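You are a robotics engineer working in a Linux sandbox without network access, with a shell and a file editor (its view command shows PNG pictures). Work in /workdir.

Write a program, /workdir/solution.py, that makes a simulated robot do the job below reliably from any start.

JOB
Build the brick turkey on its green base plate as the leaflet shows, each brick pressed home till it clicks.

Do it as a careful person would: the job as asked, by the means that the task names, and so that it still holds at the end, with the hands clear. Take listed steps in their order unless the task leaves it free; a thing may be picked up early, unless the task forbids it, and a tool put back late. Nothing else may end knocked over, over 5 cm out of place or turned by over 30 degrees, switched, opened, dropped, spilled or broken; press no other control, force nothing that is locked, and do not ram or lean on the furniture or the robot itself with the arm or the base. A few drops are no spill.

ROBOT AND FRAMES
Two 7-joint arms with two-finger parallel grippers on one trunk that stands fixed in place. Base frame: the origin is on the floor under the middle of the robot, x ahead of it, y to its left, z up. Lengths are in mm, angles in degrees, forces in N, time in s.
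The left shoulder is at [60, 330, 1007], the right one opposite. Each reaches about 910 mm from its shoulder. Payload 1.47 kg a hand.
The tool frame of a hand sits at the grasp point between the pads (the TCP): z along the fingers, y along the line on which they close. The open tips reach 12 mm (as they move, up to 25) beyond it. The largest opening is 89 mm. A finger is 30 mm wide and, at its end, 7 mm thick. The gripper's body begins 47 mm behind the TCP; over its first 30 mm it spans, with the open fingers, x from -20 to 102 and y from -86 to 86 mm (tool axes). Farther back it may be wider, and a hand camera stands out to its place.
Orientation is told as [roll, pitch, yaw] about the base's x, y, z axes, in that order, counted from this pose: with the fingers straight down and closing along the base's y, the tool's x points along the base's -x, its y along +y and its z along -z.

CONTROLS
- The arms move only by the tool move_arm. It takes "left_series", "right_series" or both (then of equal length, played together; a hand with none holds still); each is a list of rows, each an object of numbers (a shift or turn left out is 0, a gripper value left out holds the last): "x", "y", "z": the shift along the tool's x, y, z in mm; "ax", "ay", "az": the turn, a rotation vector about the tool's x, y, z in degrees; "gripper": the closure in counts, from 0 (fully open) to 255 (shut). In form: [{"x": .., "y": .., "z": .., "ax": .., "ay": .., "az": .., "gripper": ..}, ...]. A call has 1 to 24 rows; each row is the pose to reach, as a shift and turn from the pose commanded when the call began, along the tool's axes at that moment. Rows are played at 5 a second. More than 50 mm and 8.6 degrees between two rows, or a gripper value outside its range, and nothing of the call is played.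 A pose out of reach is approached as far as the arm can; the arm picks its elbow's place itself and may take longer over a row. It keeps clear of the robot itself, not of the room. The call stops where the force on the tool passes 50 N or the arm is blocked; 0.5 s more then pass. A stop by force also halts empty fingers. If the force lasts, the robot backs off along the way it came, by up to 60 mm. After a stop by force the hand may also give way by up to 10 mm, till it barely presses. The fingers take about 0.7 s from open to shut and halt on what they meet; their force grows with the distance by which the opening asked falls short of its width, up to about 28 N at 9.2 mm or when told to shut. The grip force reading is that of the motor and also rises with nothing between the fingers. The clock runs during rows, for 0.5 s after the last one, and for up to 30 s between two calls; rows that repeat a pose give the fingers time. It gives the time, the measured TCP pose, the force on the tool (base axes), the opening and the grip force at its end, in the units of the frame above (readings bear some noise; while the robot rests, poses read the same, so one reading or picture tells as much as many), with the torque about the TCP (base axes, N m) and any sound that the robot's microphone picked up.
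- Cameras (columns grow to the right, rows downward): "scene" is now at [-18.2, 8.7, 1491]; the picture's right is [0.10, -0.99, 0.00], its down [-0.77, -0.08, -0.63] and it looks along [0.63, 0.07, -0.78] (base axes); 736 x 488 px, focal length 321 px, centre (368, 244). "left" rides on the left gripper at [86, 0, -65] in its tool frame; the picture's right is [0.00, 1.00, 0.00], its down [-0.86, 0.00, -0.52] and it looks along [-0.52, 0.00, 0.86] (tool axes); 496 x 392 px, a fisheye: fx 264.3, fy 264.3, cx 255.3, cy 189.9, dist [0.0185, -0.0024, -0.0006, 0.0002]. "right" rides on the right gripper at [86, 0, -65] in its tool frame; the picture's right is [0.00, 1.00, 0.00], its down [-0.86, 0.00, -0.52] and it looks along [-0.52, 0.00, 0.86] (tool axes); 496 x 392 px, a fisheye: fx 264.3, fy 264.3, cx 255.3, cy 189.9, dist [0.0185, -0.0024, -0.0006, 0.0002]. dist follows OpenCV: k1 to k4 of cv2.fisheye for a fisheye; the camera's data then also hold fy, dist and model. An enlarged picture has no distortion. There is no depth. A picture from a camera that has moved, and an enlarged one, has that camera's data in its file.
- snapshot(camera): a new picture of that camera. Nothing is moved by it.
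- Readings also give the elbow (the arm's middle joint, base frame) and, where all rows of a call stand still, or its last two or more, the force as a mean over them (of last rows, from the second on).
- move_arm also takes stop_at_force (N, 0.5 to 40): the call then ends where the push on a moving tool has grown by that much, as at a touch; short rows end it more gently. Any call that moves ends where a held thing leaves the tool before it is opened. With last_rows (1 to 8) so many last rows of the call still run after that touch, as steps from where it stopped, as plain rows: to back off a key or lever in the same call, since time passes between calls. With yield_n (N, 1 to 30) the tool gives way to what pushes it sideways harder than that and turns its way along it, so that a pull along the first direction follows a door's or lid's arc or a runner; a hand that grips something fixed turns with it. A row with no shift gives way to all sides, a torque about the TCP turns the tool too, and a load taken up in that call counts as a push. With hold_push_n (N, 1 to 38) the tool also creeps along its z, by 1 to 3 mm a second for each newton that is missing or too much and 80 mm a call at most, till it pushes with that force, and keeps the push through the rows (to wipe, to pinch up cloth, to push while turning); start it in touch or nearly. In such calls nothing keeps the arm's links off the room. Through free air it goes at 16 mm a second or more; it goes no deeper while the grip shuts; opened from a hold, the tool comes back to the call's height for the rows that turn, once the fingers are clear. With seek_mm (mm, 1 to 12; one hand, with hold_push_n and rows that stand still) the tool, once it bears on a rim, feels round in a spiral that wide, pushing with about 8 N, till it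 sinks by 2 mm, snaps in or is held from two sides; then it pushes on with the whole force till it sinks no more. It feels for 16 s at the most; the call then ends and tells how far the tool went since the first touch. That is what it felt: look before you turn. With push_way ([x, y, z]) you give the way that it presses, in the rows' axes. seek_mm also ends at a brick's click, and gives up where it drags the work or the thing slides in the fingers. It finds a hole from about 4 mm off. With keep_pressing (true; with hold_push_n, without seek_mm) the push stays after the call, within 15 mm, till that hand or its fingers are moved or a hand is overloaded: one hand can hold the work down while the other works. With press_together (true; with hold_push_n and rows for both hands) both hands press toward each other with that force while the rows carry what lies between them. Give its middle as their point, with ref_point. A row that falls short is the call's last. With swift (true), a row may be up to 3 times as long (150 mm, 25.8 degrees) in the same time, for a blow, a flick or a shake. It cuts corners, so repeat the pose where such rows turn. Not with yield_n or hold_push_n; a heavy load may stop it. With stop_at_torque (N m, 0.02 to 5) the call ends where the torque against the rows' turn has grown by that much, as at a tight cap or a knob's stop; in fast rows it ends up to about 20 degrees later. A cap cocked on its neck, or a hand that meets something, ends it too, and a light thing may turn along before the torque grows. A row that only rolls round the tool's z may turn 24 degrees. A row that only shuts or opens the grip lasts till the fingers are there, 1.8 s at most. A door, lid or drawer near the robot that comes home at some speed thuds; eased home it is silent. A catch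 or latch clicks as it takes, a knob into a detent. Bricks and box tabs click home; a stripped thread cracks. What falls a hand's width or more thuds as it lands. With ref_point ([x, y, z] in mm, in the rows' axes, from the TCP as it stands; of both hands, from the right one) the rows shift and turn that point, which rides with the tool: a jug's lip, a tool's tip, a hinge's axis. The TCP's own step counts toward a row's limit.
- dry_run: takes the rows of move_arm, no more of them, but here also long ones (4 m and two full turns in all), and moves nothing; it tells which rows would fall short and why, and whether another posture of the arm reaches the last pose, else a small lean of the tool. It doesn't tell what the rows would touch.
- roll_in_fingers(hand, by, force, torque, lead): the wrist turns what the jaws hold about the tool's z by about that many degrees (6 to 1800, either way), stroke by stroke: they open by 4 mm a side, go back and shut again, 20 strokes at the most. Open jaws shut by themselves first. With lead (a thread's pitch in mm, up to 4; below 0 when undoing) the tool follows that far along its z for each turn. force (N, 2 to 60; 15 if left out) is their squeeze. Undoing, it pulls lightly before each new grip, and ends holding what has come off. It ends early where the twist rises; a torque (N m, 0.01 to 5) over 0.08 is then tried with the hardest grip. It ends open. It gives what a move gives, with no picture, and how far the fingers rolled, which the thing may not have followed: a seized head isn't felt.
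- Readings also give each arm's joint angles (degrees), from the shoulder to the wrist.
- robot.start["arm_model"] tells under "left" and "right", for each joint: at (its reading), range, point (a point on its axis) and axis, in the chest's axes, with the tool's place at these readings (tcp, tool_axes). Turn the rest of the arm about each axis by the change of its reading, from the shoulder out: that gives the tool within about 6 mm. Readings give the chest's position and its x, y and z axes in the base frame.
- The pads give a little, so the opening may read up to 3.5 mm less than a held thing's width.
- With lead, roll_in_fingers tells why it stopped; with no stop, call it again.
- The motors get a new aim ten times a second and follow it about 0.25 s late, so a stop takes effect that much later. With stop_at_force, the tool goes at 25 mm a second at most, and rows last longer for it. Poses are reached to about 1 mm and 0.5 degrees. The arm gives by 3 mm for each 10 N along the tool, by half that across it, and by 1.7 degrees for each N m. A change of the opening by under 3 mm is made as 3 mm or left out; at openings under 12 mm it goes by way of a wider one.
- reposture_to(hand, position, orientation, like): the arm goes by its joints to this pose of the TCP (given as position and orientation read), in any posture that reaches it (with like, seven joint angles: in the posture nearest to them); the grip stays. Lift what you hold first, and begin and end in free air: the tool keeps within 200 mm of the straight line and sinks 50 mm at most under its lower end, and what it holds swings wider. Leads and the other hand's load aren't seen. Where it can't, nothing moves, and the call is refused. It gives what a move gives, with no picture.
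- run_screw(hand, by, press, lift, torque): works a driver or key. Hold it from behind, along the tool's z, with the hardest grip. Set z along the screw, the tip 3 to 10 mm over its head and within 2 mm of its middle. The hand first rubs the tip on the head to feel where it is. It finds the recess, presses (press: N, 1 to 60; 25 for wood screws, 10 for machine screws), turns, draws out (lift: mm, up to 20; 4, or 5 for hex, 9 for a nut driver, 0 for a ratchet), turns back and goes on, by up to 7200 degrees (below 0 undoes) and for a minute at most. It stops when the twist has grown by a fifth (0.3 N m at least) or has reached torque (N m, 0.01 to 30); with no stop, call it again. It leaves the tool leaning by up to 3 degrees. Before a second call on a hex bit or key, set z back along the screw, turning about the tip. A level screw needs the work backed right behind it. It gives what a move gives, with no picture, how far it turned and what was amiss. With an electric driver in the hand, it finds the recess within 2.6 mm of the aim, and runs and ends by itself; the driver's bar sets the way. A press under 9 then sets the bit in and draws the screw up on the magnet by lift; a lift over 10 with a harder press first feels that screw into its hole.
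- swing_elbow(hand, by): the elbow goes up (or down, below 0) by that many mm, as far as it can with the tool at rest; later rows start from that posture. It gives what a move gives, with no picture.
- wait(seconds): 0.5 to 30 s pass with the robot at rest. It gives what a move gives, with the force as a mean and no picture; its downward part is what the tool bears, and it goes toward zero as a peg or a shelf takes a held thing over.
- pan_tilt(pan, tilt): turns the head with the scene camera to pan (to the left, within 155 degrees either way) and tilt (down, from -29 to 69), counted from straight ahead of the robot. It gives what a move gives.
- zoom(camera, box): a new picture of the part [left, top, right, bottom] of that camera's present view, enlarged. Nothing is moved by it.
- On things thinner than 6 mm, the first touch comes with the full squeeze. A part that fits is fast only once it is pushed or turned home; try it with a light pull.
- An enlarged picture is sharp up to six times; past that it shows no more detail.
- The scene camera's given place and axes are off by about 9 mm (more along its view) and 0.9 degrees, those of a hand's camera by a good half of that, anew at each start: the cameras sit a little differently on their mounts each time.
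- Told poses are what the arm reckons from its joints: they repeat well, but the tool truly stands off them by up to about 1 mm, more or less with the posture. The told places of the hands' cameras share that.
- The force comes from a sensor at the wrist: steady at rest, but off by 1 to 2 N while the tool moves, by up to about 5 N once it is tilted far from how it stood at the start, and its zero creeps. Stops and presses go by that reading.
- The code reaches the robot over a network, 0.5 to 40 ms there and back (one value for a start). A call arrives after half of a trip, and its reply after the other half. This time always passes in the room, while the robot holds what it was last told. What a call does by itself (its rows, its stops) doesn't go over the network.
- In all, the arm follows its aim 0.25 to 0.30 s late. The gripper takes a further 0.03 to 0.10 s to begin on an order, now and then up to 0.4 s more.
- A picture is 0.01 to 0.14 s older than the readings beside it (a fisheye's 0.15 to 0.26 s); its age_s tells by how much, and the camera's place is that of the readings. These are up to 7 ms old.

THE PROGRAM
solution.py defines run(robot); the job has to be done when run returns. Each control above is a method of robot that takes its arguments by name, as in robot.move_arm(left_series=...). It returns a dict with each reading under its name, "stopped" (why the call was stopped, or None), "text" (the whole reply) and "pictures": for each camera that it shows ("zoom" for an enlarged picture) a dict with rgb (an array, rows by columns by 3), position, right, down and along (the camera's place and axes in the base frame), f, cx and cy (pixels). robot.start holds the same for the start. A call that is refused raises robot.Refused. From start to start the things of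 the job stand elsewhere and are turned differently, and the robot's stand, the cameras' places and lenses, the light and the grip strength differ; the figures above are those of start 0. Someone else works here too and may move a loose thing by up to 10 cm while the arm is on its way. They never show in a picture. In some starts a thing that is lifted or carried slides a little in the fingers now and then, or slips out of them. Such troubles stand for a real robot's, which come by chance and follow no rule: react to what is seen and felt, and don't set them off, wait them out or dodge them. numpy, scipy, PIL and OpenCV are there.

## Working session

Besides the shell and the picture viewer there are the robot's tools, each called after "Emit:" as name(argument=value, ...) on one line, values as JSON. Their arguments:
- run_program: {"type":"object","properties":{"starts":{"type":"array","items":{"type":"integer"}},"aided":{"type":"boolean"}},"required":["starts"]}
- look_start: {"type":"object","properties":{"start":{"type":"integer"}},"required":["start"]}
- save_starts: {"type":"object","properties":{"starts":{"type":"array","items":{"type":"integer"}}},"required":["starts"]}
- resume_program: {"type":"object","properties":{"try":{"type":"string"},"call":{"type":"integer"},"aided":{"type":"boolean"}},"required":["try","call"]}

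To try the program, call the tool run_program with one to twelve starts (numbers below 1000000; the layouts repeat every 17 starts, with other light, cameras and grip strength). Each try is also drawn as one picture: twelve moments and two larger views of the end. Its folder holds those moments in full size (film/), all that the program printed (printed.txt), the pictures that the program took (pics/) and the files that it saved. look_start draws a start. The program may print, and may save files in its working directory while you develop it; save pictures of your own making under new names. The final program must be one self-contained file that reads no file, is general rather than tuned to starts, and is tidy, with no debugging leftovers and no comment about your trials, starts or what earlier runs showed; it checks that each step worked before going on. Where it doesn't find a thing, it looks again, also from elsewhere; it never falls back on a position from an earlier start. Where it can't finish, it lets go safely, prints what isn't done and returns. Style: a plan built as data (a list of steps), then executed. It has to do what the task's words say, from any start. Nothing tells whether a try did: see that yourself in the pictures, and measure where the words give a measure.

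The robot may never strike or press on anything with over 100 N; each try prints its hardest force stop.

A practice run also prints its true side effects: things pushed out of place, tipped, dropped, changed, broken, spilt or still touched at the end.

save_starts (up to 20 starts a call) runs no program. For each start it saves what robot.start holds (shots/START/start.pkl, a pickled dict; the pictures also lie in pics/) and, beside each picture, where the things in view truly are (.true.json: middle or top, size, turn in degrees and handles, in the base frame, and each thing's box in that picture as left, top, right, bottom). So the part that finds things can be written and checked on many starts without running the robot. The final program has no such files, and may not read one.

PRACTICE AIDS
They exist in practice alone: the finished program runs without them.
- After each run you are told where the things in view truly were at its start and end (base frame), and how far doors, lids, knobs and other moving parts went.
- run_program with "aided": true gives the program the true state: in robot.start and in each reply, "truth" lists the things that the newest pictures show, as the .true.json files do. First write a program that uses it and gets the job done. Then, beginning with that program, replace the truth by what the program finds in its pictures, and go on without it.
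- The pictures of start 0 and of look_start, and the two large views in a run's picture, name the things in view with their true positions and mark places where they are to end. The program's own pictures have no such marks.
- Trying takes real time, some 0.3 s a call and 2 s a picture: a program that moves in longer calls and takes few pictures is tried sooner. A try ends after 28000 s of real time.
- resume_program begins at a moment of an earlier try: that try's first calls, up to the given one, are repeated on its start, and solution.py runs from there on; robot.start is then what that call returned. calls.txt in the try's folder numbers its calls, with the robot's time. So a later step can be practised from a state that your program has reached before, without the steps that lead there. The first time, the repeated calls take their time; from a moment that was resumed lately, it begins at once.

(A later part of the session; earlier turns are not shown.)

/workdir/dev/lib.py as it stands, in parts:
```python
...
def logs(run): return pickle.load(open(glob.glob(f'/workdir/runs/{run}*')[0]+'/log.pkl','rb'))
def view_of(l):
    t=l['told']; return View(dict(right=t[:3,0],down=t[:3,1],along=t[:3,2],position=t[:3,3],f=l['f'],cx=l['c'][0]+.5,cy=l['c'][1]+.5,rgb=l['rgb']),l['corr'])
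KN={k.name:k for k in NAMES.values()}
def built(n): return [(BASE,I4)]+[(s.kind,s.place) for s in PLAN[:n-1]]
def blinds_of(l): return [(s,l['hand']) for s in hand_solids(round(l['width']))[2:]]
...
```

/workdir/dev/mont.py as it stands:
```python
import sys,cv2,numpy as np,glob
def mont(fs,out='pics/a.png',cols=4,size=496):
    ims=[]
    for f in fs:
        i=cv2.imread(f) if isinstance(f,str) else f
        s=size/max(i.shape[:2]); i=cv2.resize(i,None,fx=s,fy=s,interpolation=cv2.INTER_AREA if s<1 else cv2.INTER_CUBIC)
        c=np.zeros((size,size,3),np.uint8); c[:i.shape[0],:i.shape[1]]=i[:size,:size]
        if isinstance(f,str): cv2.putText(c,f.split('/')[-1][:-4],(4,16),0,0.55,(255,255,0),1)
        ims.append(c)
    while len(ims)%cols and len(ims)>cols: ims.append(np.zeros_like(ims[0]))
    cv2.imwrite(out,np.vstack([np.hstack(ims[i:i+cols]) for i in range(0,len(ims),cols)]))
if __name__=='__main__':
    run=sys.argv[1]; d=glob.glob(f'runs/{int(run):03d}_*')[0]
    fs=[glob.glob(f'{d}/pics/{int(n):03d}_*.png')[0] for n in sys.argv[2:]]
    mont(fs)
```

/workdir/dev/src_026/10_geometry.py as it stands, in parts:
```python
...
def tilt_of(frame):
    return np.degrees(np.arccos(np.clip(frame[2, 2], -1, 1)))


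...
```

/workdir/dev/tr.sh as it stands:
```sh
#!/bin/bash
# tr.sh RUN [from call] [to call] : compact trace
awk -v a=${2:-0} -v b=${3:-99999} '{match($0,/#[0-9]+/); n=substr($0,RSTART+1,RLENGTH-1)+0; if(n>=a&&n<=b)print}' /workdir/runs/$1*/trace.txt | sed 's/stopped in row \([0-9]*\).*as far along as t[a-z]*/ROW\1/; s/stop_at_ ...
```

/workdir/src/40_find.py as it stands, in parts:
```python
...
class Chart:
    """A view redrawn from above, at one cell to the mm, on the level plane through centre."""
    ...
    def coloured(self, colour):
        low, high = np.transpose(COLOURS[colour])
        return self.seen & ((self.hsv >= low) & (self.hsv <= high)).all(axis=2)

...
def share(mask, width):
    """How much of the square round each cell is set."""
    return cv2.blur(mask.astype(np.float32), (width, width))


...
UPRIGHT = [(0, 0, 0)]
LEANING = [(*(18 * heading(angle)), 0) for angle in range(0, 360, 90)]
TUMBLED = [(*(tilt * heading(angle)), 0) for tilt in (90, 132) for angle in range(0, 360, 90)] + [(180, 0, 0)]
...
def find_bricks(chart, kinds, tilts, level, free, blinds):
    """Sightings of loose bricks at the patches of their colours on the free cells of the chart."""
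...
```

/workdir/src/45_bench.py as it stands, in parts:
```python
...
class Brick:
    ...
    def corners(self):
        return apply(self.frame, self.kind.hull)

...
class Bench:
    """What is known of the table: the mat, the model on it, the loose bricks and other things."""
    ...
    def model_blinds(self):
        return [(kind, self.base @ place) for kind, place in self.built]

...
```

```bash
cd /workdir && echo 59; W=190 dev/tr.sh 028_start59 364 384 | grep -v "loose "; echo 58; W=190 dev/tr.sh 028_start58 332 350 | grep -v "loose "
```

```text
59
[603 #364] move l 10 {'stop': 3} [550.1, 115.4, 855.5] [0.2, -0.1, 86.7] F [-0.2, -0.3, 1.3] w 0.0 22.3 stopped in row 8 ( 
[606 #365] move l 20 {'stop': 19} [550.5, 115.3, 855.0] [-0.3, 0.0, 86.7] F [-0.1, -0.7, 1.2] w 0.0 22.5 stopped in row 12 {'heard': 'click'}
[606 #365] PRESSED step 7 (yellow sloped brick) tips click True 
[606 #366] move l 1 [550.0, 115.5, 887.1] [0.1, 0.1, 86.7] F [-0.2, -0.4, 0.6] w 0.0 23.0 
[606 #366] home True [-13.0, 21.8, 40.7, 108.3, -16.9, 56.0, -58.0]
[606 #366] do step 8 (red 2x2 brick)
[606 #366] pick
[606 #366] way left red 2x2 brick [704.5 477.9 740.6] yaw 78.2 tilt [ 0. -0.4] cost 95 opening 43.4
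[610 #367] move l 13 [709.2, 477.5, 817.2] [-0.1, 0.3, 168.0] F [0.1, -0.4, 0.3] w 42.9 0.0 
[611 #369] spot red 2x2 brick 1 ('0.90 0.96', [-5.2, -4.3, 6.6, 0.3, 0.4, 0.3], '[699.3 473.6 747.2] yaw 78.5 tilt [ 0.3 -0. ]')
[612 #370] move l 1 [704.6, 473.0, 804.7] [0.0, -0.1, 168.6] F [0.0, -0.3, 0.8] w 42.9 0.1 
[614 #371] move l 6 {'stop': 5} [704.4, 472.4, 779.1] [0.1, -0.1, 168.6] F [0.4, -0.3, 0.6] w 42.9 0.1 
[615 #372] move l 1 [704.4, 472.6, 779.4] [0.0, -0.1, 168.6] F [0.5, -0.3, 1.2] w 31.6 27.6 
[615 #372] held [ 4.9 0.1 -32. ] yaw -89.9 tilt [-0. 0.1] [-21.7, 50.8, 13.7, 74.2, -12.7, 56.6, -17.2]
[615 #372] attach step 8 (red 2x2 brick)
[618 #373] move l 14 [525.7, 132.9, 902.3] [0.0, -0.4, 177.9] F [0.2, -0.2, 0.4] w 31.6 27.5 
[620 #374] move l 1 [526.2, 132.7, 901.5] [-0.1, -0.3, 177.8] F [0.0, 0.0, 0.7] w 39.8 0.1 {'heard': 'thud, thud, thud, thud'}
[620 #375] move l 1 [526.7, 132.2, 930.7] [-0.1, -0.3, 177.9] F [0.0, -0.2, 0.0] w 39.8 0.1 
[622 #376] move l 1 [527.2, 132.1, 930.5] [-0.1, -0.2, 177.9] F [0.0, -0.3, 0.6] w 0.0 23.2 
[622 #376] DROPPED step 8 (red 2x2 brick)
[622 #376] SETBACK in attach dropped
[622 #376] empty
[623 #377] move l 1 [528.2, 132.0, 930.8] [-0.1, -0.2, 177.9] F [-0.1, -0.2, 0.7] w 0.0 22.5 
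[623 #377] survey
[626 #378] move l 15 [259.0, 498.9, 1000.4] [-0.1, 0.2, 120.2] F [0.1, -0.9, 0.8] w 0.0 22.8 
[626 #380] spot green base plate 12 ('0.76 0.80', [-0.8, -0.6, 0.5, -0.0, -0.1, -0.2], '[578.4 52.8 748.1] yaw 87.8 tilt [ 0.1 -0.1]')
[626 #383] base [578.4 52.8 748.1] yaw 87.8 tilt [ 0.1 -0.1] level 747.45 hints [] doubt []
[626 #383] truth red two-by-two brick [10.0, 622.0, 16.0] 91.0 90 [0.0, 32.0]
[636 #384] move l 18 [578.0, 51.9, 946.9] [-0.4, 0.0, 152.0] F [0.0, -0.2, 0.3] w 88.9 0.0 
58
[544 #332] move l 1 [545.8, 17.4, 882.1] [-0.4, -0.6, 25.6] F [-0.2, 0.5, 0.1] w 39.5 0.1 
[544 #332] home True [4.2, 28.8, 34.2, 98.1, -19.0, 58.2, -109.4]
[544 #332] do step 7 (yellow sloped brick)
[544 #332] pick
[544 #332] way left yellow sloped brick [444.1 361.5 745.8] yaw 83.0 tilt [ -1.5 -16.8] cost 184 opening 43.4
[548 #333] move l 12 [435.4, 364.7, 821.5] [-16.8, -0.4, 83.1] F [0.2, 0.3, -0.1] w 43.7 0.1 
[549 #335] spot yellow sloped brick 1 ('0.88 0.93', [1.4, -0.4, -1.1, -0.0, -0.0, 0.1], '[445.5 361.1 744.8] yaw 83.0 tilt [ -1.5 -16.8]')
[550 #336] move l 1 [430.0, 364.7, 799.5] [-16.8, -0.4, 83.1] F [0.4, 0.4, -0.3] w 43.7 0.0 
[551 #337] move l 5 {'stop': 5} [436.5, 363.6, 775.6] [-16.8, -0.4, 83.1] F [0.3, 0.5, -0.2] w 43.7 0.0 
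[552 #338] move l 1 [436.4, 363.6, 775.5] [-16.8, -0.4, 83.1] F [0.1, 0.4, -0.2] w 31.5 28.2 
[552 #338] held [ -1.6 -0.1 -32.1] yaw -0.0 tilt [-0.1 -0.1] [-13.9, 2.9, 14.5, 159.4, 35.4, 1.3, -131.7]
[552 #338] attach step 7 (yellow sloped brick)
[557 #339] move l 19 [495.2, 23.5, 898.8] [-0.2, 0.2, -154.3] F [0.4, 0.7, -0.1] w 31.5 28.3 
[558 #340] move l 1 [495.0, 23.1, 898.9] [-0.1, 0.2, -154.4] F [0.4, 0.5, 0.1] w 39.5 0.1 {'heard': 'thud, thud'}
[559 #341] move l 1 [494.5, 22.7, 927.5] [-0.1, 0.2, -154.4] F [0.5, 0.5, 0.1] w 39.5 0.2 
[560 #342] move l 1 [494.1, 22.6, 927.4] [-0.1, 0.2, -154.4] F [0.4, 0.3, 0.1] w 0.0 22.7 
[560 #342] DROPPED step 7 (yellow sloped brick)
[560 #342] SETBACK in attach dropped
[560 #342] empty
[560 #343] move l 1 [494.1, 22.5, 927.4] [-0.1, 0.2, -154.4] F [0.4, 0.5, 0.1] w 0.0 22.3 
[560 #343] survey
[564 #344] move l 18 [259.8, 500.1, 1000.2] [-0.2, 0.2, 119.6] F [0.2, 0.5, 0.1] w 0.0 22.5 
[564 #346] spot green base plate 10 ('0.86 0.88', [-2.4, 0.5, 1.3, -0.1, 0.2, -0.1], '[561.1 -10.4 749.4] yaw 25.5 tilt [-0. 0.2]')
[564 #349] base [561.1 -10.4 749.4] yaw 25.5 tilt [-0. 0.2] level 748.15 hints [] doubt []
[564 #349] truth yellow two-by-two sloped brick [-162.0, 620.0, 16.0] 124.0 90 [0.0, 32.0]
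[564 #349] truth yellow two-by-two sloped brick [724.0, 175.0, 760.0] 160.0 0 [748.0, 771.0]
[576 #350] move r 19 [561.1, -11.2, 946.7] [0.3, -0.4, -147.6] F [0.4, 0.3, -0.1] w 88.9 0.0 
```

```bash
cd /workdir && W=170 dev/tr.sh 028_start52 100 260 | grep -v "loose \(red\|ora\|yel\|bla\|brown 2x2\)" | grep -v " move " | cut -c1-170 | grep -v "settled\|in hand\|TOUCH" | head -120
```

```text
[172 #102] spot brown 2x4 brick 1 ('0.90 0.96', [0.2, 0.6, 0.2, 0.3, -0.1, 0.1], '[593.3 197.4 747.9] yaw 92.2 tilt [ 0.3 -0. ]')
[176 #105] held [ -0.2 0.1 -28.1] yaw -90.1 tilt [0.1 0.1] [-6.3, 32.4, 22.0, 108.9, -17.6, 42.1, 28.2]
[176 #105] attach step 3 (brown 2x4 brick)
[182 #109] DROPPED step 3 (brown 2x4 brick)
[182 #109] SETBACK in attach dropped
[182 #109] empty
[183 #110] survey
[187 #113] spot green base plate 3 ('0.85 0.89', [-1.3, -0.1, 0.6, -0.1, 0.0, -0.0], '[600.1 9.4 748.6] yaw 100.8 tilt [-0.1 0. ]')
[187 #116] base [600.1 9.4 748.6] yaw 100.8 tilt [-0.1 0. ] level 747.85 hints [] doubt []
[187 #116] loose brown 2x4 brick [ 616.3 -288.1 746.7] yaw 116.6 tilt [ 9.4 -0.6]
[187 #116] truth brown two-by-four brick [600.0, 9.0, 766.0] 101.0 0 [754.0, 778.0]
[187 #116] truth brown two-by-four brick [615.0, -291.0, 757.0] 117.0 9 [740.0, 775.0]
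[187 #116] truth brown two-by-four brick [179.0, 437.0, 16.0] -96.0 90 [0.0, 32.0]
[203 #119] STRAY [600.13 9.45] ['brown 2x4 brick'] last ('black round brick', '[639.8 264.5 748.1] yaw 43.2 tilt [ 0.7 -0.8]')
[203 #119] truth brown two-by-four brick [600.0, 9.0, 766.0] 101.0 0 [754.0, 778.0]
[203 #119] truth brown two-by-four brick [615.0, -291.0, 757.0] 117.0 9 [740.0, 775.0]
[203 #119] truth brown two-by-four brick [179.0, 437.0, 16.0] -96.0 90 [0.0, 32.0]
[223 #122] STRAY [600.13 9.45] ['brown 2x4 brick'] last ('black round brick', '[639.8 264.5 748.1] yaw 43.2 tilt [ 0.7 -0.8]')
[223 #122] truth brown two-by-four brick [600.0, 9.0, 766.0] 101.0 0 [754.0, 778.0]
[223 #122] truth brown two-by-four brick [615.0, -291.0, 757.0] 117.0 9 [740.0, 775.0]
[223 #122] truth brown two-by-four brick [179.0, 437.0, 16.0] -96.0 90 [0.0, 32.0]
[238 #126] STRAY [600.13 9.45] ['brown 2x4 brick'] last ('brown 2x4 brick', '[467.1 -40. 765.5] yaw -90.8 tilt [ 0.4 -78.3]')
[238 #126] truth brown two-by-four brick [600.0, 9.0, 766.0] 101.0 0 [754.0, 778.0]
[238 #126] truth brown two-by-four brick [615.0, -291.0, 757.0] 117.0 9 [740.0, 775.0]
[238 #126] truth brown two-by-four brick [179.0, 437.0, 16.0] -96.0 90 [0.0, 32.0]
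[238 #126] do step 3 (brown 2x4 brick)
[238 #126] pick
[238 #126] way right brown 2x4 brick [ 616.3 -288.1 746.7] yaw 116.6 tilt [ 9.4 -0.6] cost 323 opening 75.4
[251 #127] calib
[256 #130] spot green base plate 3 ('0.81 0.76', [3.5, -2.1, -6.0, -0.3, -0.6, -0.3], '[603.7 7.4 742.6] yaw 100.5 tilt [-0.4 -0.5]')
[261 #133] spot green base plate 3 ('0.83 0.91', [-5.3, -1.9, -0.8, 0.0, 0.8, -0.0], '[598.3 5.5 741.8] yaw 100.5 tilt [-0.3 0.2]')
[266 #136] spot green base plate 3 ('0.87 0.93', [-1.0, 5.6, 0.9, 0.8, 0.1, -0.0], '[597.4 11.1 742.7] yaw 100.5 tilt [0.4 0.3]')
[266 #136] calibrated right [-2.11 1.71 -6.45 0.46 0.11 -0.32] [600.2 9.2 747.8] yaw 100.8 tilt [ 0. -0.]
[270 #139] spot brown 2x4 brick 1 ('0.89 0.87', [-1.4, -1.3, -1.5, 0.1, 0.8, 0.1], '[ 615. -289.4 745.2] yaw 116.7 tilt [9.5 0.2]')
[274 #142] held [ -0.5 0.1 -26.7] yaw -89.9 tilt [-0. 0.3] [-7.8, 32.5, 9.6, 107.5, 6.5, 41.1, -31.1]
[274 #142] attach step 3 (brown 2x4 brick)
[278 #145] spot brown 2x4 brick 1 ('0.92 0.95', [0.6, -0.5, 0.3, -0.9, 0.7, 0.5], '[566.8 2.2 792. ] yaw 101.4 tilt [-0.9 0.7]')
[278 #145] spot green base plate 3 ('0.89 0.94', [0.1, -0.1, 0.0, 0.1, 0.1, -0.0], '[600.4 9.1 747.9] yaw 100.8 tilt [0.1 0.1]')
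[292 #154] PRESSED step 3 (brown 2x4 brick) grip click True [ 0.15 0.2 -0.3 -0.6 -0.57 0.02]
[294 #156] home True [26.7, 35.2, 7.8, 93.1, -5.2, 51.6, 25.5]
[294 #156] do step 4 (red 2x3 brick)
[294 #156] pick
[294 #156] way right red 2x3 brick [ 578.1 -130.8 748.1] yaw 106.7 tilt [ 0.1 -0.9] cost 88 opening 43.4
[299 #159] spot red 2x3 brick 1 ('0.95 0.98', [-0.7, -0.8, -0.5, 0.3, 0.6, -0.0], '[ 577.3 -131.6 747.7] yaw 106.6 tilt [ 0.4 -0.3]')
[303 #162] held [ -4.6 -0.2 -32. ] yaw 0.1 tilt [-0.1 0.1] [29.4, 30.8, -8.7, 108.1, 6.9, 41.6, 90.1]
[303 #162] attach step 4 (red 2x3 brick)
[306 #165] spot red 2x3 brick 1 ('0.85 0.92', [-0.6, 0.1, -4.1, 2.8, 0.6, 0.3], '[572.5 -19.7 787.2] yaw 101.4 tilt [2.6 0.5]')
[306 #165] spot green base plate 4 ('0.87 0.88', [-0.6, 0.4, 0.0, 0.2, 0.1, 0.4], '[599.8 9.5 747.9] yaw 101.3 tilt [0.2 0.1]')
[314 #169] PRESSED step 4 (red 2x3 brick) grip click True [-0.85 0.33 -0.59 -0.27 -0.2 -0.16]
[316 #171] home True [40.1, 32.5, -9.6, 92.6, 3.3, 56.1, 109.5]
[316 #171] do step 4 (red 2x3 brick)
[316 #171] pick
[316 #171] way left red 2x3 brick [708. 404.5 748.1] yaw -167.9 tilt [-0. -0.6] cost 359 opening 43.4
[327 #176] spot red 2x3 brick 1 ('0.87 0.94', [2.1, -0.1, -0.1, 0.3, 0.6, 0.2], '[710. 404.4 748.1] yaw -167.7 tilt [ 0.3 -0. ]')
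[331 #179] held [ 4.6 -0.2 -31.9] yaw -0.1 tilt [-0.1 0. ] [-20.5, 51.5, 20.6, 74.7, -19.0, 57.1, 15.6]
[331 #179] attach step 4 (red 2x3 brick)
[336 #182] spot red 2x3 brick 1 ('0.89 0.93', [0.5, -0.1, -0.1, 0.3, -0.3, 0.2], '[563.5 29.8 812.2] yaw 101.6 tilt [ 0.1 -0.2]')
[336 #182] spot green base plate 5 ('0.86 0.86', [0.6, 0.4, -0.0, 0.1, 0.4, -0.2], '[600.5 9.8 747.8] yaw 101.0 tilt [0.1 0.4]')
[347 #188] PRESSED step 4 (red 2x3 brick) grip click True [ 0.04 0.14 -0.27 -0.07 0.32 -0.01]
[349 #190] home True [-4.5, 38.8, 44.6, 95.5, -30.8, 58.5, -29.0]
[349 #190] do step 5 (brown 2x4 brick)
[349 #190] relocate step 5 (brown 2x4 brick)
[349 #190] pick
[349 #190] way left brown 2x4 brick [467.1 -40. 765.5] yaw -90.8 tilt [ 0.4 -78.3] cost 275 opening 75.4
[354 #193] spot brown 2x4 brick 1 None
[354 #193] RECONSIDER False False
[354 #193] SETBACK in pick the brown 2x4 brick isn't where it was
[354 #193] empty
[357 #194] survey
[365 #198] spot green base plate 6 ('0.83 0.88', [-2.3, -0.2, 1.4, -0.0, 0.1, -0.0], '[598.4 9.6 749.1] yaw 101.0 tilt [-0. 0.2]')
[365 #201] base [598.4 9.6 749.1] yaw 101.0 tilt [-0. 0.2] level 747.85 hints [] doubt []
[365 #201] truth brown two-by-four brick [599.0, 9.0, 766.0] 101.0 0 [754.0, 778.0]
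[365 #201] truth brown two-by-four brick [568.0, 3.0, 766.0] 101.0 0 [754.0, 778.0]
[365 #201] truth brown two-by-four brick [179.0, 437.0, 16.0] -96.0 90 [0.0, 32.0]
[382 #204] STRAY [598.39 9.56] ['brown 2x4 brick'] last ('black round brick', '[639.9 264.5 748.1] yaw 42.8 tilt [ 0.5 -0.9]')
[382 #204] truth brown two-by-four brick [599.0, 9.0, 766.0] 101.0 0 [754.0, 778.0]
[382 #204] truth brown two-by-four brick [568.0, 3.0, 766.0] 101.0 0 [754.0, 778.0]
[382 #204] truth brown two-by-four brick [179.0, 437.0, 16.0] -96.0 90 [0.0, 32.0]
[406 #207] STRAY [598.39 9.56] ['brown 2x4 brick'] last ('black round brick', '[639.9 264.5 748.1] yaw 42.8 tilt [ 0.5 -0.9]')
[406 #207] truth brown two-by-four brick [599.0, 9.0, 766.0] 101.0 0 [754.0, 778.0]
[406 #207] truth brown two-by-four brick [568.0, 3.0, 766.0] 101.0 0 [754.0, 778.0]
[406 #207] truth brown two-by-four brick [179.0, 437.0, 16.0] -96.0 90 [0.0, 32.0]
[424 #211] STRAY [598.39 9.56] ['brown 2x4 brick'] last ('black round brick', '[639.9 264.5 748.1] yaw 42.8 tilt [ 0.5 -0.9]')
[424 #211] truth brown two-by-four brick [599.0, 9.0, 766.0] 101.0 0 [754.0, 778.0]
[424 #211] truth brown two-by-four brick [568.0, 3.0, 766.0] 101.0 0 [754.0, 778.0]
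[424 #211] truth brown two-by-four brick [179.0, 437.0, 16.0] -96.0 90 [0.0, 32.0]
[449 #216] STRAY [ 494.48 -214.45] ['brown 2x4 brick'] last ('black round brick', '[639.9 264.5 748.1] yaw 42.8 tilt [ 0.5 -0.9]')
[449 #216] truth brown two-by-four brick [599.0, 9.0, 766.0] 101.0 0 [754.0, 778.0]
[449 #216] truth brown two-by-four brick [568.0, 3.0, 766.0] 101.0 0 [754.0, 778.0]
[449 #216] truth brown two-by-four brick [179.0, 437.0, 16.0] -96.0 90 [0.0, 32.0]
[476 #219] STRAY [ 664.48 -214.45] ['brown 2x4 brick'] last ('black round brick', '[639.9 264.5 748.1] yaw 42.8 tilt [ 0.5 -0.9]')
[476 #219] truth brown two-by-four brick [599.0, 9.0, 766.0] 101.0 0 [754.0, 778.0]
[476 #219] truth brown two-by-four brick [568.0, 3.0, 766.0] 101.0 0 [754.0, 778.0]
[476 #219] truth brown two-by-four brick [179.0, 437.0, 16.0] -96.0 90 [0.0, 32.0]
[478 #222] STRAY [ 834.48 -214.45] ['brown 2x4 brick'] last ('black round brick', '[639.9 264.5 748.1] yaw 42.8 tilt [ 0.5 -0.9]')
[478 #222] truth brown two-by-four brick [599.0, 9.0, 766.0] 101.0 0 [754.0, 778.0]
[478 #222] truth brown two-by-four brick [568.0, 3.0, 766.0] 101.0 0 [754.0, 778.0]
[478 #222] truth brown two-by-four brick [179.0, 437.0, 16.0] -96.0 90 [0.0, 32.0]
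[483 #225] STRAY [494.48 -44.45] ['brown 2x4 brick'] last ('black round brick', '[639.9 264.5 748.1] yaw 42.8 tilt [ 0.5 -0.9]')
[483 #225] truth brown two-by-four brick [599.0, 9.0, 766.0] 101.0 0 [754.0, 778.0]
[483 #225] truth brown two-by-four brick [568.0, 3.0, 766.0] 101.0 0 [754.0, 778.0]
[483 #225] truth brown two-by-four brick [179.0, 437.0, 16.0] -96.0 90 [0.0, 32.0]
[512 #228] STRAY [664.48 -44.45] ['brown 2x4 brick'] last ('brown 2x4 brick', '[613.9 -6.9 811. ] yaw 14.5 tilt [-27.2 125.1]')
[512 #228] truth brown two-by-four brick [599.0, 9.0, 766.0] 101.0 0 [754.0, 778.0]
[512 #228] truth brown two-by-four brick [568.0, 3.0, 766.0] 101.0 0 [754.0, 778.0]
[512 #228] truth brown two-by-four brick [179.0, 437.0, 16.0] -96.0 90 [0.0, 32.0]
[512 #228] do step 5 (brown 2x4 brick)
[512 #228] relocate step 5 (brown 2x4 brick)
[512 #228] pick
[512 #228] way right brown 2x4 brick [613.9 -6.9 811. ] yaw 14.5 tilt [-27.2 125.1] cost 707 opening 43.4
[526 #231] spot brown 2x4 brick 1 ('0.86 0.86', [13.7, 8.4, 4.3, -4.1, -4.3, 2.3], '[627.6 1.5 815.3] yaw 7.0 tilt [-23.6 122.4]')
[528 #234] spot brown 2x4 brick 1 ('0.78 0.78', [4.7, 5.3, 2.4, -2.8, -3.6, 2.7], '[632.3 6.8 817.7] yaw 3.4 tilt [-24. 119.3]')
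[534 #239] SETBACK in pick the fingers didn't close on the brown 2x4 brick
[534 #239] empty
[535 #240] survey
[541 #244] spot green base plate 6 ('0.83 0.88', [0.0, -0.0, 0.0, 0.0, -0.0, -0.0], '[598.4 9.6 749.1] yaw 101.0 tilt [-0. 0.2]')
[541 #247] base [598.4 9.6 749.1] yaw 101.0 tilt [-0. 0.2] level 747.85 hints [] doubt []
[541 #247] loose brown 2x4 brick [632.3 6.8 817.7] yaw 3.4 tilt [-24. 119.3]
[541 #247] truth brown two-by-four brick [599.0, 9.0, 766.0] 101.0 0 [754.0, 778.0]
[541 #247] truth brown two-by-four brick [568.0, 3.0, 766.0] 101.0 0 [754.0, 778.0]
```

```bash
cd /workdir && W=170 dev/tr.sh 028_start52 105 110 | cut -c1-170; grep -h "truth.* 16.0\]" runs/027_start49/trace.txt | head -1; grep -B6 DROPPED runs/027_start49/trace.txt | tail -7 | cut -c1-170; echo; grep -h "left the tool" runs/02[5678]*/trace.txt | grep " move " | sed 's/  */ /g' | cut -c1-150; ls runs/028_start52/film | head -20
```

```text
[176 #105] move l 1 [593.2, 197.4, 776.0] [-0.1, -0.1, -177.6] F [0.3, 0.1, 2.6] w 63.5 27.7 
[176 #105] held [ -0.2 0.1 -28.1] yaw -90.1 tilt [0.1 0.1] [-6.3, 32.4, 22.0, 108.9, -17.6, 42.1, 28.2]
[176 #105] attach step 3 (brown 2x4 brick)
[179 #106] move l 9 [491.6, -6.6, 852.0] [-0.2, -0.2, -169.4] F [0.1, 0.0, 0.3] w 63.5 27.6 
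[180 #107] move l 1 [490.6, -6.3, 851.9] [-0.2, -0.2, -169.4] F [0.1, -0.1, 0.4] w 71.5 0.0 {'heard': 'thud'}
[181 #108] move l 1 [490.1, -5.8, 881.2] [-0.2, -0.2, -169.4] F [0.1, 0.2, 0.5] w 71.5 0.0 
[182 #109] move l 1 [490.0, -5.9, 881.9] [-0.2, -0.2, -169.4] F [0.0, 0.0, 0.5] w 0.0 23.1 
[182 #109] DROPPED step 3 (brown 2x4 brick)
[182 #109] SETBACK in attach dropped
[182 #109] empty
[183 #110] move l 1 [490.0, -5.9, 881.9] [-0.2, -0.2, -169.4] F [0.0, -0.1, 0.5] w 0.0 22.3 
[183 #110] survey
[881 #537]   held [ -0.2  -1.8 -32. ] yaw -90.0 tilt [-0.2  0.2] [3.5, 41.9, 7.8, 88.9, -7.0, 49.9, -77.6]
[881 #537] attach step 11 (black round brick)
[884 #538]    move l 9  [564.6, 57.5, 896.9] [0.2, -0.3, 99.3] F [0.0, 1.0, -0.2] w 31.6 28.3  
[885 #539]    move l 1  [564.7, 57.6, 896.9] [0.2, -0.3, 99.3] F [-0.1, 1.0, 0.0] w 39.2 0.1  {'heard': 'thud, thud'}
[886 #540]    move l 1  [563.8, 58.2, 926.4] [0.3, -0.4, 99.3] F [-0.4, 1.1, -0.4] w 39.2 0.1  {'heard': 'thud'}
[887 #541]    move l 1  [564.4, 58.1, 927.3] [0.2, -0.3, 99.3] F [-0.3, 1.0, -0.2] w 0.0 20.6  
[887 #541] DROPPED step 11 (black round brick)

[467 #310] move l 18 [619.9, 265.1, 837.6] [4.3, -3.7, -139.5] F [-0.5, 0.7, -0.1] w 0.0 19.5 stopped in row 10 (left hand): the held thing left the t
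[530 #353] move l 11 [591.5, 70.7, 880.8] [-0.1, 0.0, 175.5] F [-0.4, -0.8, 0.4] w 0.0 21.9 stopped in row 9 (left hand): the held thing left the tool
[358 #225] move l 20 [570.5, 433.7, 829.4] [5.2, -4.9, -138.2] F [-0.5, 0.4, 0.3] w 0.0 18.4 stopped in row 7 (left hand): the held thing left the too
[476 #301] move l 18 [686.0, 333.2, 830.0] [-0.3, 0.1, -154.3] F [-0.3, 0.8, 0.3] w 0.0 16.0 stopped in row 7 (left hand): the held thing left the too
[500 #315] move l 20 [599.8, 140.9, 884.3] [0.0, -0.3, -161.0] F [0.1, -0.2, 0.4] w 0.0 20.4 stopped in row 15 (left hand): the held thing left the to
[346 #210] move l 16 [622.5, 74.6, 863.2] [0.2, -0.1, 115.3] F [-0.1, -0.1, 0.4] w 0.0 13.6 stopped in row 7 (left hand): the held thing left the tool
[531 #326] move l 17 [583.5, 159.9, 841.7] [3.8, -1.2, -169.9] F [-0.5, -0.3, 0.4] w 0.0 19.6 stopped in row 10 (left hand): the held thing left the t
[774 #469] move l 6 [518.7, 292.0, 800.8] [0.2, -19.9, -98.6] F [0.2, -0.2, -0.1] w 0.0 16.0 stopped in row 6 (left hand): the held thing left the too
[469 #280] move r 17 [592.0, -119.2, 845.4] [0.2, 0.0, 125.6] F [0.7, 0.3, -0.8] w 0.0 19.7 stopped in row 7 (right hand): the held thing left the too
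[234 #139] move l 6 [659.7, 119.4, 830.1] [0.0, -0.1, 91.7] F [0.0, 0.2, 0.3] w 0.0 22.0 stopped in row 4 (left hand): the held thing left the tool; t
[677 #418] move l 12 [569.8, 11.5, 845.6] [-0.3, 0.0, 141.9] F [0.6, 1.2, 0.5] w 0.0 23.2 stopped in row 10 (left hand): the held thing left the tool;
[790 #488] move l 10 [563.3, 149.5, 843.7] [0.0, 0.0, 111.9] F [0.4, 0.5, 0.0] w 0.0 20.4 stopped in row 5 (left hand): the held thing left the tool; 
[74 #42] move r 14 [610.9, -171.1, 830.4] [0.2, 0.2, -60.4] F [0.0, 0.6, 0.5] w 0.0 17.0 stopped in row 9 (right hand): the held thing left the tool; 
[632 #363] move r 20 [568.1, 21.0, 883.7] [0.4, 0.5, -91.6] F [-0.4, 0.9, 0.0] w 0.0 17.6 stopped in row 11 (right hand): the held thing left the tool
[168 #106] move r 20 [593.0, -233.9, 830.3] [0.0, 0.2, -128.8] F [-0.3, 0.1, -0.2] w 0.0 22.5 stopped in row 10 (right hand): the held thing left the 
00_0s.png
01_39s.png
02_91s.png
03_129s.png
04_187s.png
05_278s.png
06_475s.png
07_679s.png
08_910s.png
09_1091s.png
10_1307s.png
11_1508s.png
```

```bash
cd /workdir && ls runs/028_start52/pics | sed -n 1,14p; python3 - <<'EOF'
import cv2,numpy as np
ims=[cv2.imread(f) for f in ['runs/028_start52/film/03_129s.png','runs/028_start52/film/04_187s.png','runs/028_start53/film/11_1917s.png']]
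print([i.shape for i in ims if i is not None])
ims=[cv2.resize(i,(640,int(640*i.shape[0]/i.shape[1]))) for i in ims if i is not None]
cv2.imwrite('pics/a.png',np.hstack(ims))
EOF
```

```text
000_left.json
000_left.png
000_right.json
000_right.png
000_scene.json
000_scene.png
010_zoom.json
010_zoom.png
011_zoom.json
011_zoom.png
012_zoom.json
012_zoom.png
013_zoom.json
013_zoom.png
[(400, 640, 3), (400, 640, 3), (400, 640, 3)]
```

View /workdir/pics/a.png

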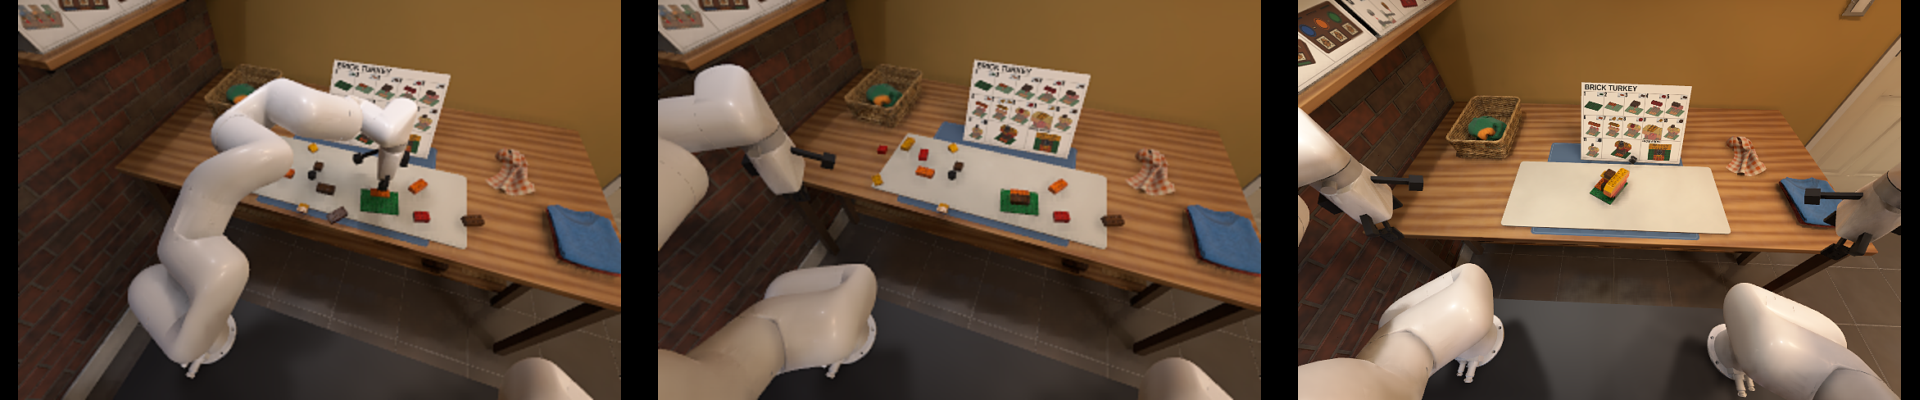

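```bash
cd /workdir && W=170 dev/tr.sh 028_start60 372 520 | grep -v "loose " | grep -v " move " | cut -c1-170 | grep -v "settled\|in hand\|TOUCH" | head -70
```

```text
[640 #372] DROPPED step 7 (yellow sloped brick)
[640 #372] SETBACK in attach dropped
[640 #372] empty
[641 #373] survey
[645 #376] spot green base plate 11 ('0.77 0.81', [0.0, 0.5, 0.4, -0.0, -0.0, 0.6], '[599.8 7.6 747.7] yaw 54.5 tilt [0.1 0.1]')
[645 #379] base [599.8 7.6 747.7] yaw 54.5 tilt [0.1 0.1] level 747.65 hints [array([520.58, -47.93])] doubt [('yellow sloped brick', '[536.8 -50.5 757.4] yaw 93.6 tilt [
[645 #379] truth yellow two-by-two sloped brick [546.0, -13.0, 824.0] -125.0 0 [812.0, 835.0]
[645 #379] truth yellow two-by-two sloped brick [531.0, -41.0, 758.0] -86.0 126 [738.0, 777.0]
[658 #382] STRAY [520.58 -47.93] ['yellow sloped brick'] last ('yellow sloped brick', '[531.6 -49.1 764. ] yaw 95.1 tilt [-125.3 -9.2]')
[658 #382] truth yellow two-by-two sloped brick [546.0, -13.0, 824.0] -125.0 0 [812.0, 835.0]
[658 #382] truth yellow two-by-two sloped brick [531.0, -41.0, 758.0] -86.0 126 [738.0, 777.0]
[658 #382] do step 7 (yellow sloped brick)
[658 #382] relocate step 7 (yellow sloped brick)
[658 #382] pick
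[658 #382] way right yellow sloped brick [531.6 -49.1 764. ] yaw 95.1 tilt [-125.3 -9.2] cost 2254 opening 43.4
[681 #385] spot yellow sloped brick 1 ('0.97 0.96', [0.1, 0.3, 0.4, -0.8, -0.7, 0.7], '[531.7 -48.8 764.4] yaw 94.5 tilt [-126.1 -9.8]')
[684 #388] held [ 0.6 -0.1 -24.5] yaw 179.8 tilt [ -0.3 -153.6] [-31.6, 44.9, 56.2, 119.3, -19.5, 28.4, -64.0]
[684 #388] set_down
[694 #393] empty
[695 #394] survey
[702 #398] spot green base plate 11 ('0.80 0.84', [4.4, 9.7, -0.0, -0.0, 0.0, -3.6], '[604.3 17.3 747.7] yaw 50.9 tilt [0.1 0.1]')
[702 #401] base [604.3 17.3 747.7] yaw 50.9 tilt [0.1 0.1] level 747.65 hints [] doubt []
[702 #401] truth yellow two-by-two sloped brick [549.0, 0.0, 824.0] -129.0 0 [812.0, 835.0]
[702 #401] truth yellow two-by-two sloped brick [614.0, -144.0, 754.0] 179.0 140 [735.0, 774.0]
[702 #401] relocate step 7 (yellow sloped brick)
[702 #401] pick
[702 #401] way left yellow sloped brick [ 611.6 -144.6 757.6] yaw -18.5 tilt [ 26.2 135. ] cost 2003 opening 38.4
[722 #405] spot yellow sloped brick 1 ('0.99 0.99', [-6.7, 0.8, 5.3, 5.0, 1.4, 4.0], '[ 604.9 -143.8 762.9] yaw -1.9 tilt [ 3.8 139.4]')
[726 #408] held [-10.7 0.9 -16.3] yaw 0.3 tilt [ -0.8 165.6] [38.5, 52.0, 8.1, 77.2, -40.4, 37.3, -109.3]
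[726 #408] set_down
[734 #412] empty
[735 #413] survey
[741 #417] spot green base plate 11 ('0.79 0.83', [-0.1, -0.1, 0.1, 0.0, 0.0, 0.0], '[604.2 17.2 747.7] yaw 51.0 tilt [0.1 0.1]')
[741 #420] base [604.2 17.2 747.7] yaw 51.0 tilt [0.1 0.1] level 747.65 hints [] doubt []
[741 #420] truth yellow two-by-two sloped brick [549.0, 0.0, 824.0] -129.0 0 [812.0, 835.0]
[741 #420] truth yellow two-by-two sloped brick [495.0, -96.0, 754.0] 176.0 140 [735.0, 774.0]
[741 #420] relocate step 7 (yellow sloped brick)
[741 #420] pick
[741 #420] way left yellow sloped brick [490.8 -95.9 758.6] yaw -12.0 tilt [ 20.9 145.3] cost 1930 opening 43.4
[760 #424] spot yellow sloped brick 1 ('0.94 0.96', [-5.4, 0.3, 4.7, 3.2, -8.2, 2.8], '[485.3 -95.6 763.3] yaw 2.1 tilt [ 0.8 138.8]')
[764 #427] held [ -4.1 0.4 -19. ] yaw 0.5 tilt [ -0.8 167.1] [45.3, 31.8, 4.0, 110.9, -54.2, 28.8, -87.7]
[764 #427] set_down
[771 #431] empty
[772 #432] survey
[778 #436] spot green base plate 11 ('0.80 0.84', [-0.3, -0.0, 0.4, 0.0, -0.0, -0.0], '[603.9 17.2 748.1] yaw 51.0 tilt [0.1 0.1]')
[778 #439] base [603.9 17.2 748.1] yaw 51.0 tilt [0.1 0.1] level 747.65 hints [] doubt []
[778 #439] truth yellow two-by-two sloped brick [549.0, 0.0, 824.0] -129.0 0 [812.0, 835.0]
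[778 #439] truth yellow two-by-two sloped brick [495.0, -95.0, 754.0] 175.0 140 [735.0, 774.0]
[778 #439] relocate step 7 (yellow sloped brick)
[778 #439] pick
[778 #439] way left yellow sloped brick [490.7 -94.9 758.8] yaw -11.1 tilt [ 21.5 146.1] cost 1946 opening 43.4
[795 #443] spot yellow sloped brick 1 ('0.93 0.96', [-5.5, 0.2, 4.8, 2.0, -9.2, 2.3], '[485.2 -94.7 763.6] yaw -0.3 tilt [ 5.6 138.6]')
[800 #446] held [ -2.7 -0.2 -17.4] yaw -0.3 tilt [ 0.9 167.7] [50.4, 31.4, -2.2, 112.5, -53.1, 25.0, -88.4]
[800 #446] set_down
[806 #450] empty
[807 #451] survey
[814 #456] spot green base plate 11 ('0.79 0.83', [0.3, 0.0, -0.4, 0.0, -0.0, 0.0], '[604.1 17.2 747.7] yaw 51.0 tilt [0.1 0.1]')
[814 #459] base [604.1 17.2 747.7] yaw 51.0 tilt [0.1 0.1] level 747.65 hints [] doubt []
[814 #459] truth yellow two-by-two sloped brick [549.0, 0.0, 824.0] -129.0 0 [812.0, 835.0]
[814 #459] truth yellow two-by-two sloped brick [494.0, -94.0, 754.0] 174.0 140 [735.0, 774.0]
[814 #459] relocate step 7 (yellow sloped brick)
[814 #459] pick
[814 #459] way left yellow sloped brick [490.1 -94.2 758.8] yaw -10.8 tilt [ 21.7 146.3] cost 1951 opening 43.4
[832 #463] spot yellow sloped brick 1 ('0.94 0.96', [-5.7, 0.5, 5.0, 1.1, -9.2, 1.7], '[484.3 -93.6 763.8] yaw -2.9 tilt [ 9.6 138.5]')
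[837 #466] held [ -2.6 -0.1 -17.2] yaw -0.4 tilt [ 1. 167.8] [36.2, 32.0, 13.1, 112.1, -64.0, 29.3, -83.1]
[837 #466] set_down
[845 #470] empty
[846 #471] survey
[852 #475] spot green base plate 11 ('0.80 0.84', [-0.1, 0.0, 0.1, 0.0, 0.0, -0.0], '[604. 17.2 747.8] yaw 50.9 tilt [0.1 0.1]')
[852 #478] base [604. 17.2 747.8] yaw 50.9 tilt [0.1 0.1] level 747.65 hints [] doubt []
```

```bash
cd /workdir && W=170 dev/tr.sh 028_start53 434 499 | grep -v " move " | cut -c1-170 | grep -v truth | head -40; cat dev/show.py
```

```text
[697 #434] survey
[704 #439] spot green base plate 15 ('0.80 0.82', [-0.3, 0.4, 1.1, 0.1, 0.1, -0.1], '[587.4 -2.1 749.2] yaw 147.3 tilt [0.1 0.2]')
[704 #442] base [587.4 -2.1 749.2] yaw 147.3 tilt [0.1 0.2] level 747.95 hints [] doubt []
[716 #445] STRAY [587.42 -2.14] ['black round brick'] last []
[722 #448] STRAY [587.42 -2.14] ['black round brick'] last []
[734 #452] STRAY [587.42 -2.14] ['black round brick'] last []
[740 #455] STRAY [ 395.82 -363.84] ['black round brick'] last []
[752 #458] STRAY [ 565.82 -363.84] ['black round brick'] last []
[756 #461] STRAY [ 735.82 -363.84] ['black round brick'] last []
[762 #464] STRAY [ 395.82 -193.84] ['black round brick'] last []
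[775 #467] STRAY [ 565.82 -193.84] ['black round brick'] last []
[779 #470] STRAY [ 735.82 -193.84] ['black round brick'] last []
[785 #473] STRAY [395.82 -23.84] ['black round brick'] last []
[800 #476] STRAY [565.82 -23.84] ['black round brick'] last []
[804 #479] STRAY [735.82 -23.84] ['black round brick'] last []
[819 #484] STRAY [395.82 146.16] ['black round brick'] last []
[840 #487] STRAY [565.82 146.16] ['black round brick'] last []
[844 #490] STRAY [735.82 146.16] ['black round brick'] last []
[851 #493] STRAY [395.82 316.16] ['black round brick'] last []
[871 #496] STRAY [565.82 316.16] ['black round brick'] last []
[874 #499] STRAY [735.82 316.16] ['black round brick'] last []
[874 #499] do step 11 (black round brick)
[874 #499] SETBACK in do no black round brick is in view
[874 #499] empty
from lib import *
L=logs(sys.argv[1]); ims=[]
for n in sys.argv[2:]:
    raw=n.endswith('r'); l=[l for l in L if l['n']==int(n.rstrip('r'))][0]; v=view_of(l); items=[]
    if not raw:
        bl=blinds_of(l)
        if l['held']:
            k=KN[l['held'][0]]; f=l['hand']@l['held'][1]; items.append((Outline(v,[(k,I4)],f,bl),f)); bl=bl+[(k,f)]
        items.append((Outline(v,built(l['nbuilt']),l['base'],bl),l['base']))
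    im=draw(v,items)
    if not raw:
        for s,f in blinds_of(l): wire(im,v,s,f)
    cv2.putText(im,f"{n} {l['tag']}",(8,30),0,1,(255,255,255),2); ims.append(im)
mont(ims,'/workdir/pics/a.png',cols=min(len(ims),int(os.environ.get('C',3))),size=int(os.environ.get('S',640)))
```

```bash
cd /workdir/dev && python3 show.py 028_start53 470r 479r 448r
```

```text
(no output)
```

View /workdir/pics/a.png

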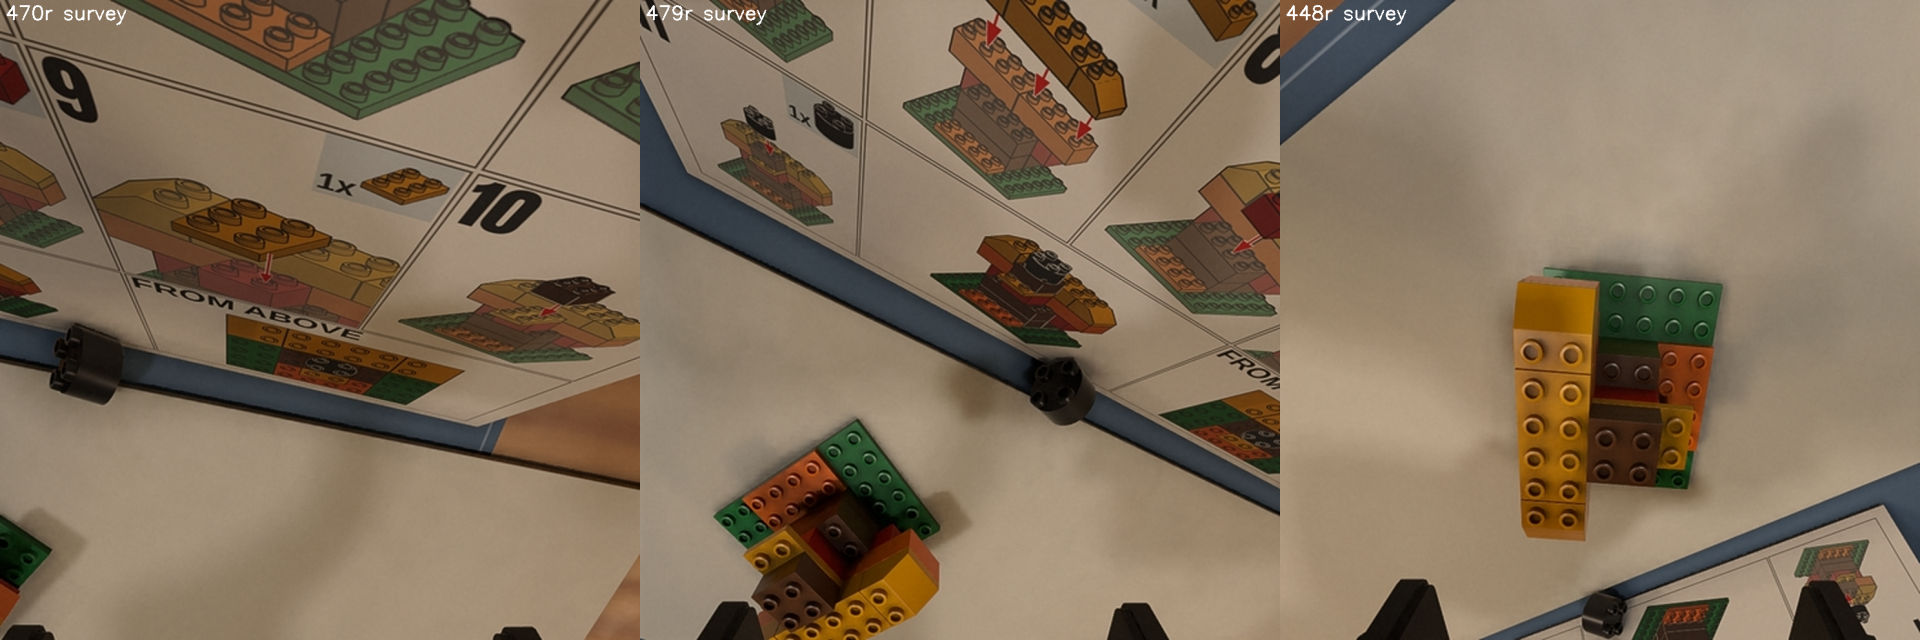

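```bash
cd /workdir/dev && cat > t_st.py <<'EOF'
from lib import *
L=logs(sys.argv[1]); kind=KN[sys.argv[2]]; ims=[]
for a in sys.argv[3:]:
    n,x,y=map(float,a.split(',')); l=[l for l in L if l['n']==n][0]; v=view_of(l)
    b=Bench(); b.base=l['base']; b.level=l['base'][2,3]; b.built=built(l['nbuilt'])
    chart=Chart(v,np.r_[x,y,b.level+8],(170,170)); m=chart.coloured(kind.colour)
    print(n,'max share',share(m,23).max())
    im=chart.rgb[:,:,::-1].clip(0,255).astype(np.uint8).copy(); im2=im.copy(); im2[m]=(0,0,255); ims+=[im,im2]
    for tilts in (UPRIGHT,LEANING,TUMBLED):
        for s in find_bricks(chart,[kind],tilts,b.level-3,chart.seen.copy(),blinds_of(l)+b.model_blinds()):
            print('  ',len(tilts),round(s.support,2),round(s.body_support,2),round(s.evidence),s.corners.mean(0).round(),round(tilt_of(s.frame)))
mont(ims,'/workdir/pics/a.png',cols=4,size=450)
EOF
python3 t_st.py 028_start53 "black round brick" 470,735.8,-193.8 479,735.8,-23.8
```

```text
470.0 max share 0.9168242
   9 0.53 0.53 3 [ 740. -101.  768.] 91
479.0 max share 0.8487713
   9 0.53 0.76 4 [737. -97. 771.] 123
```

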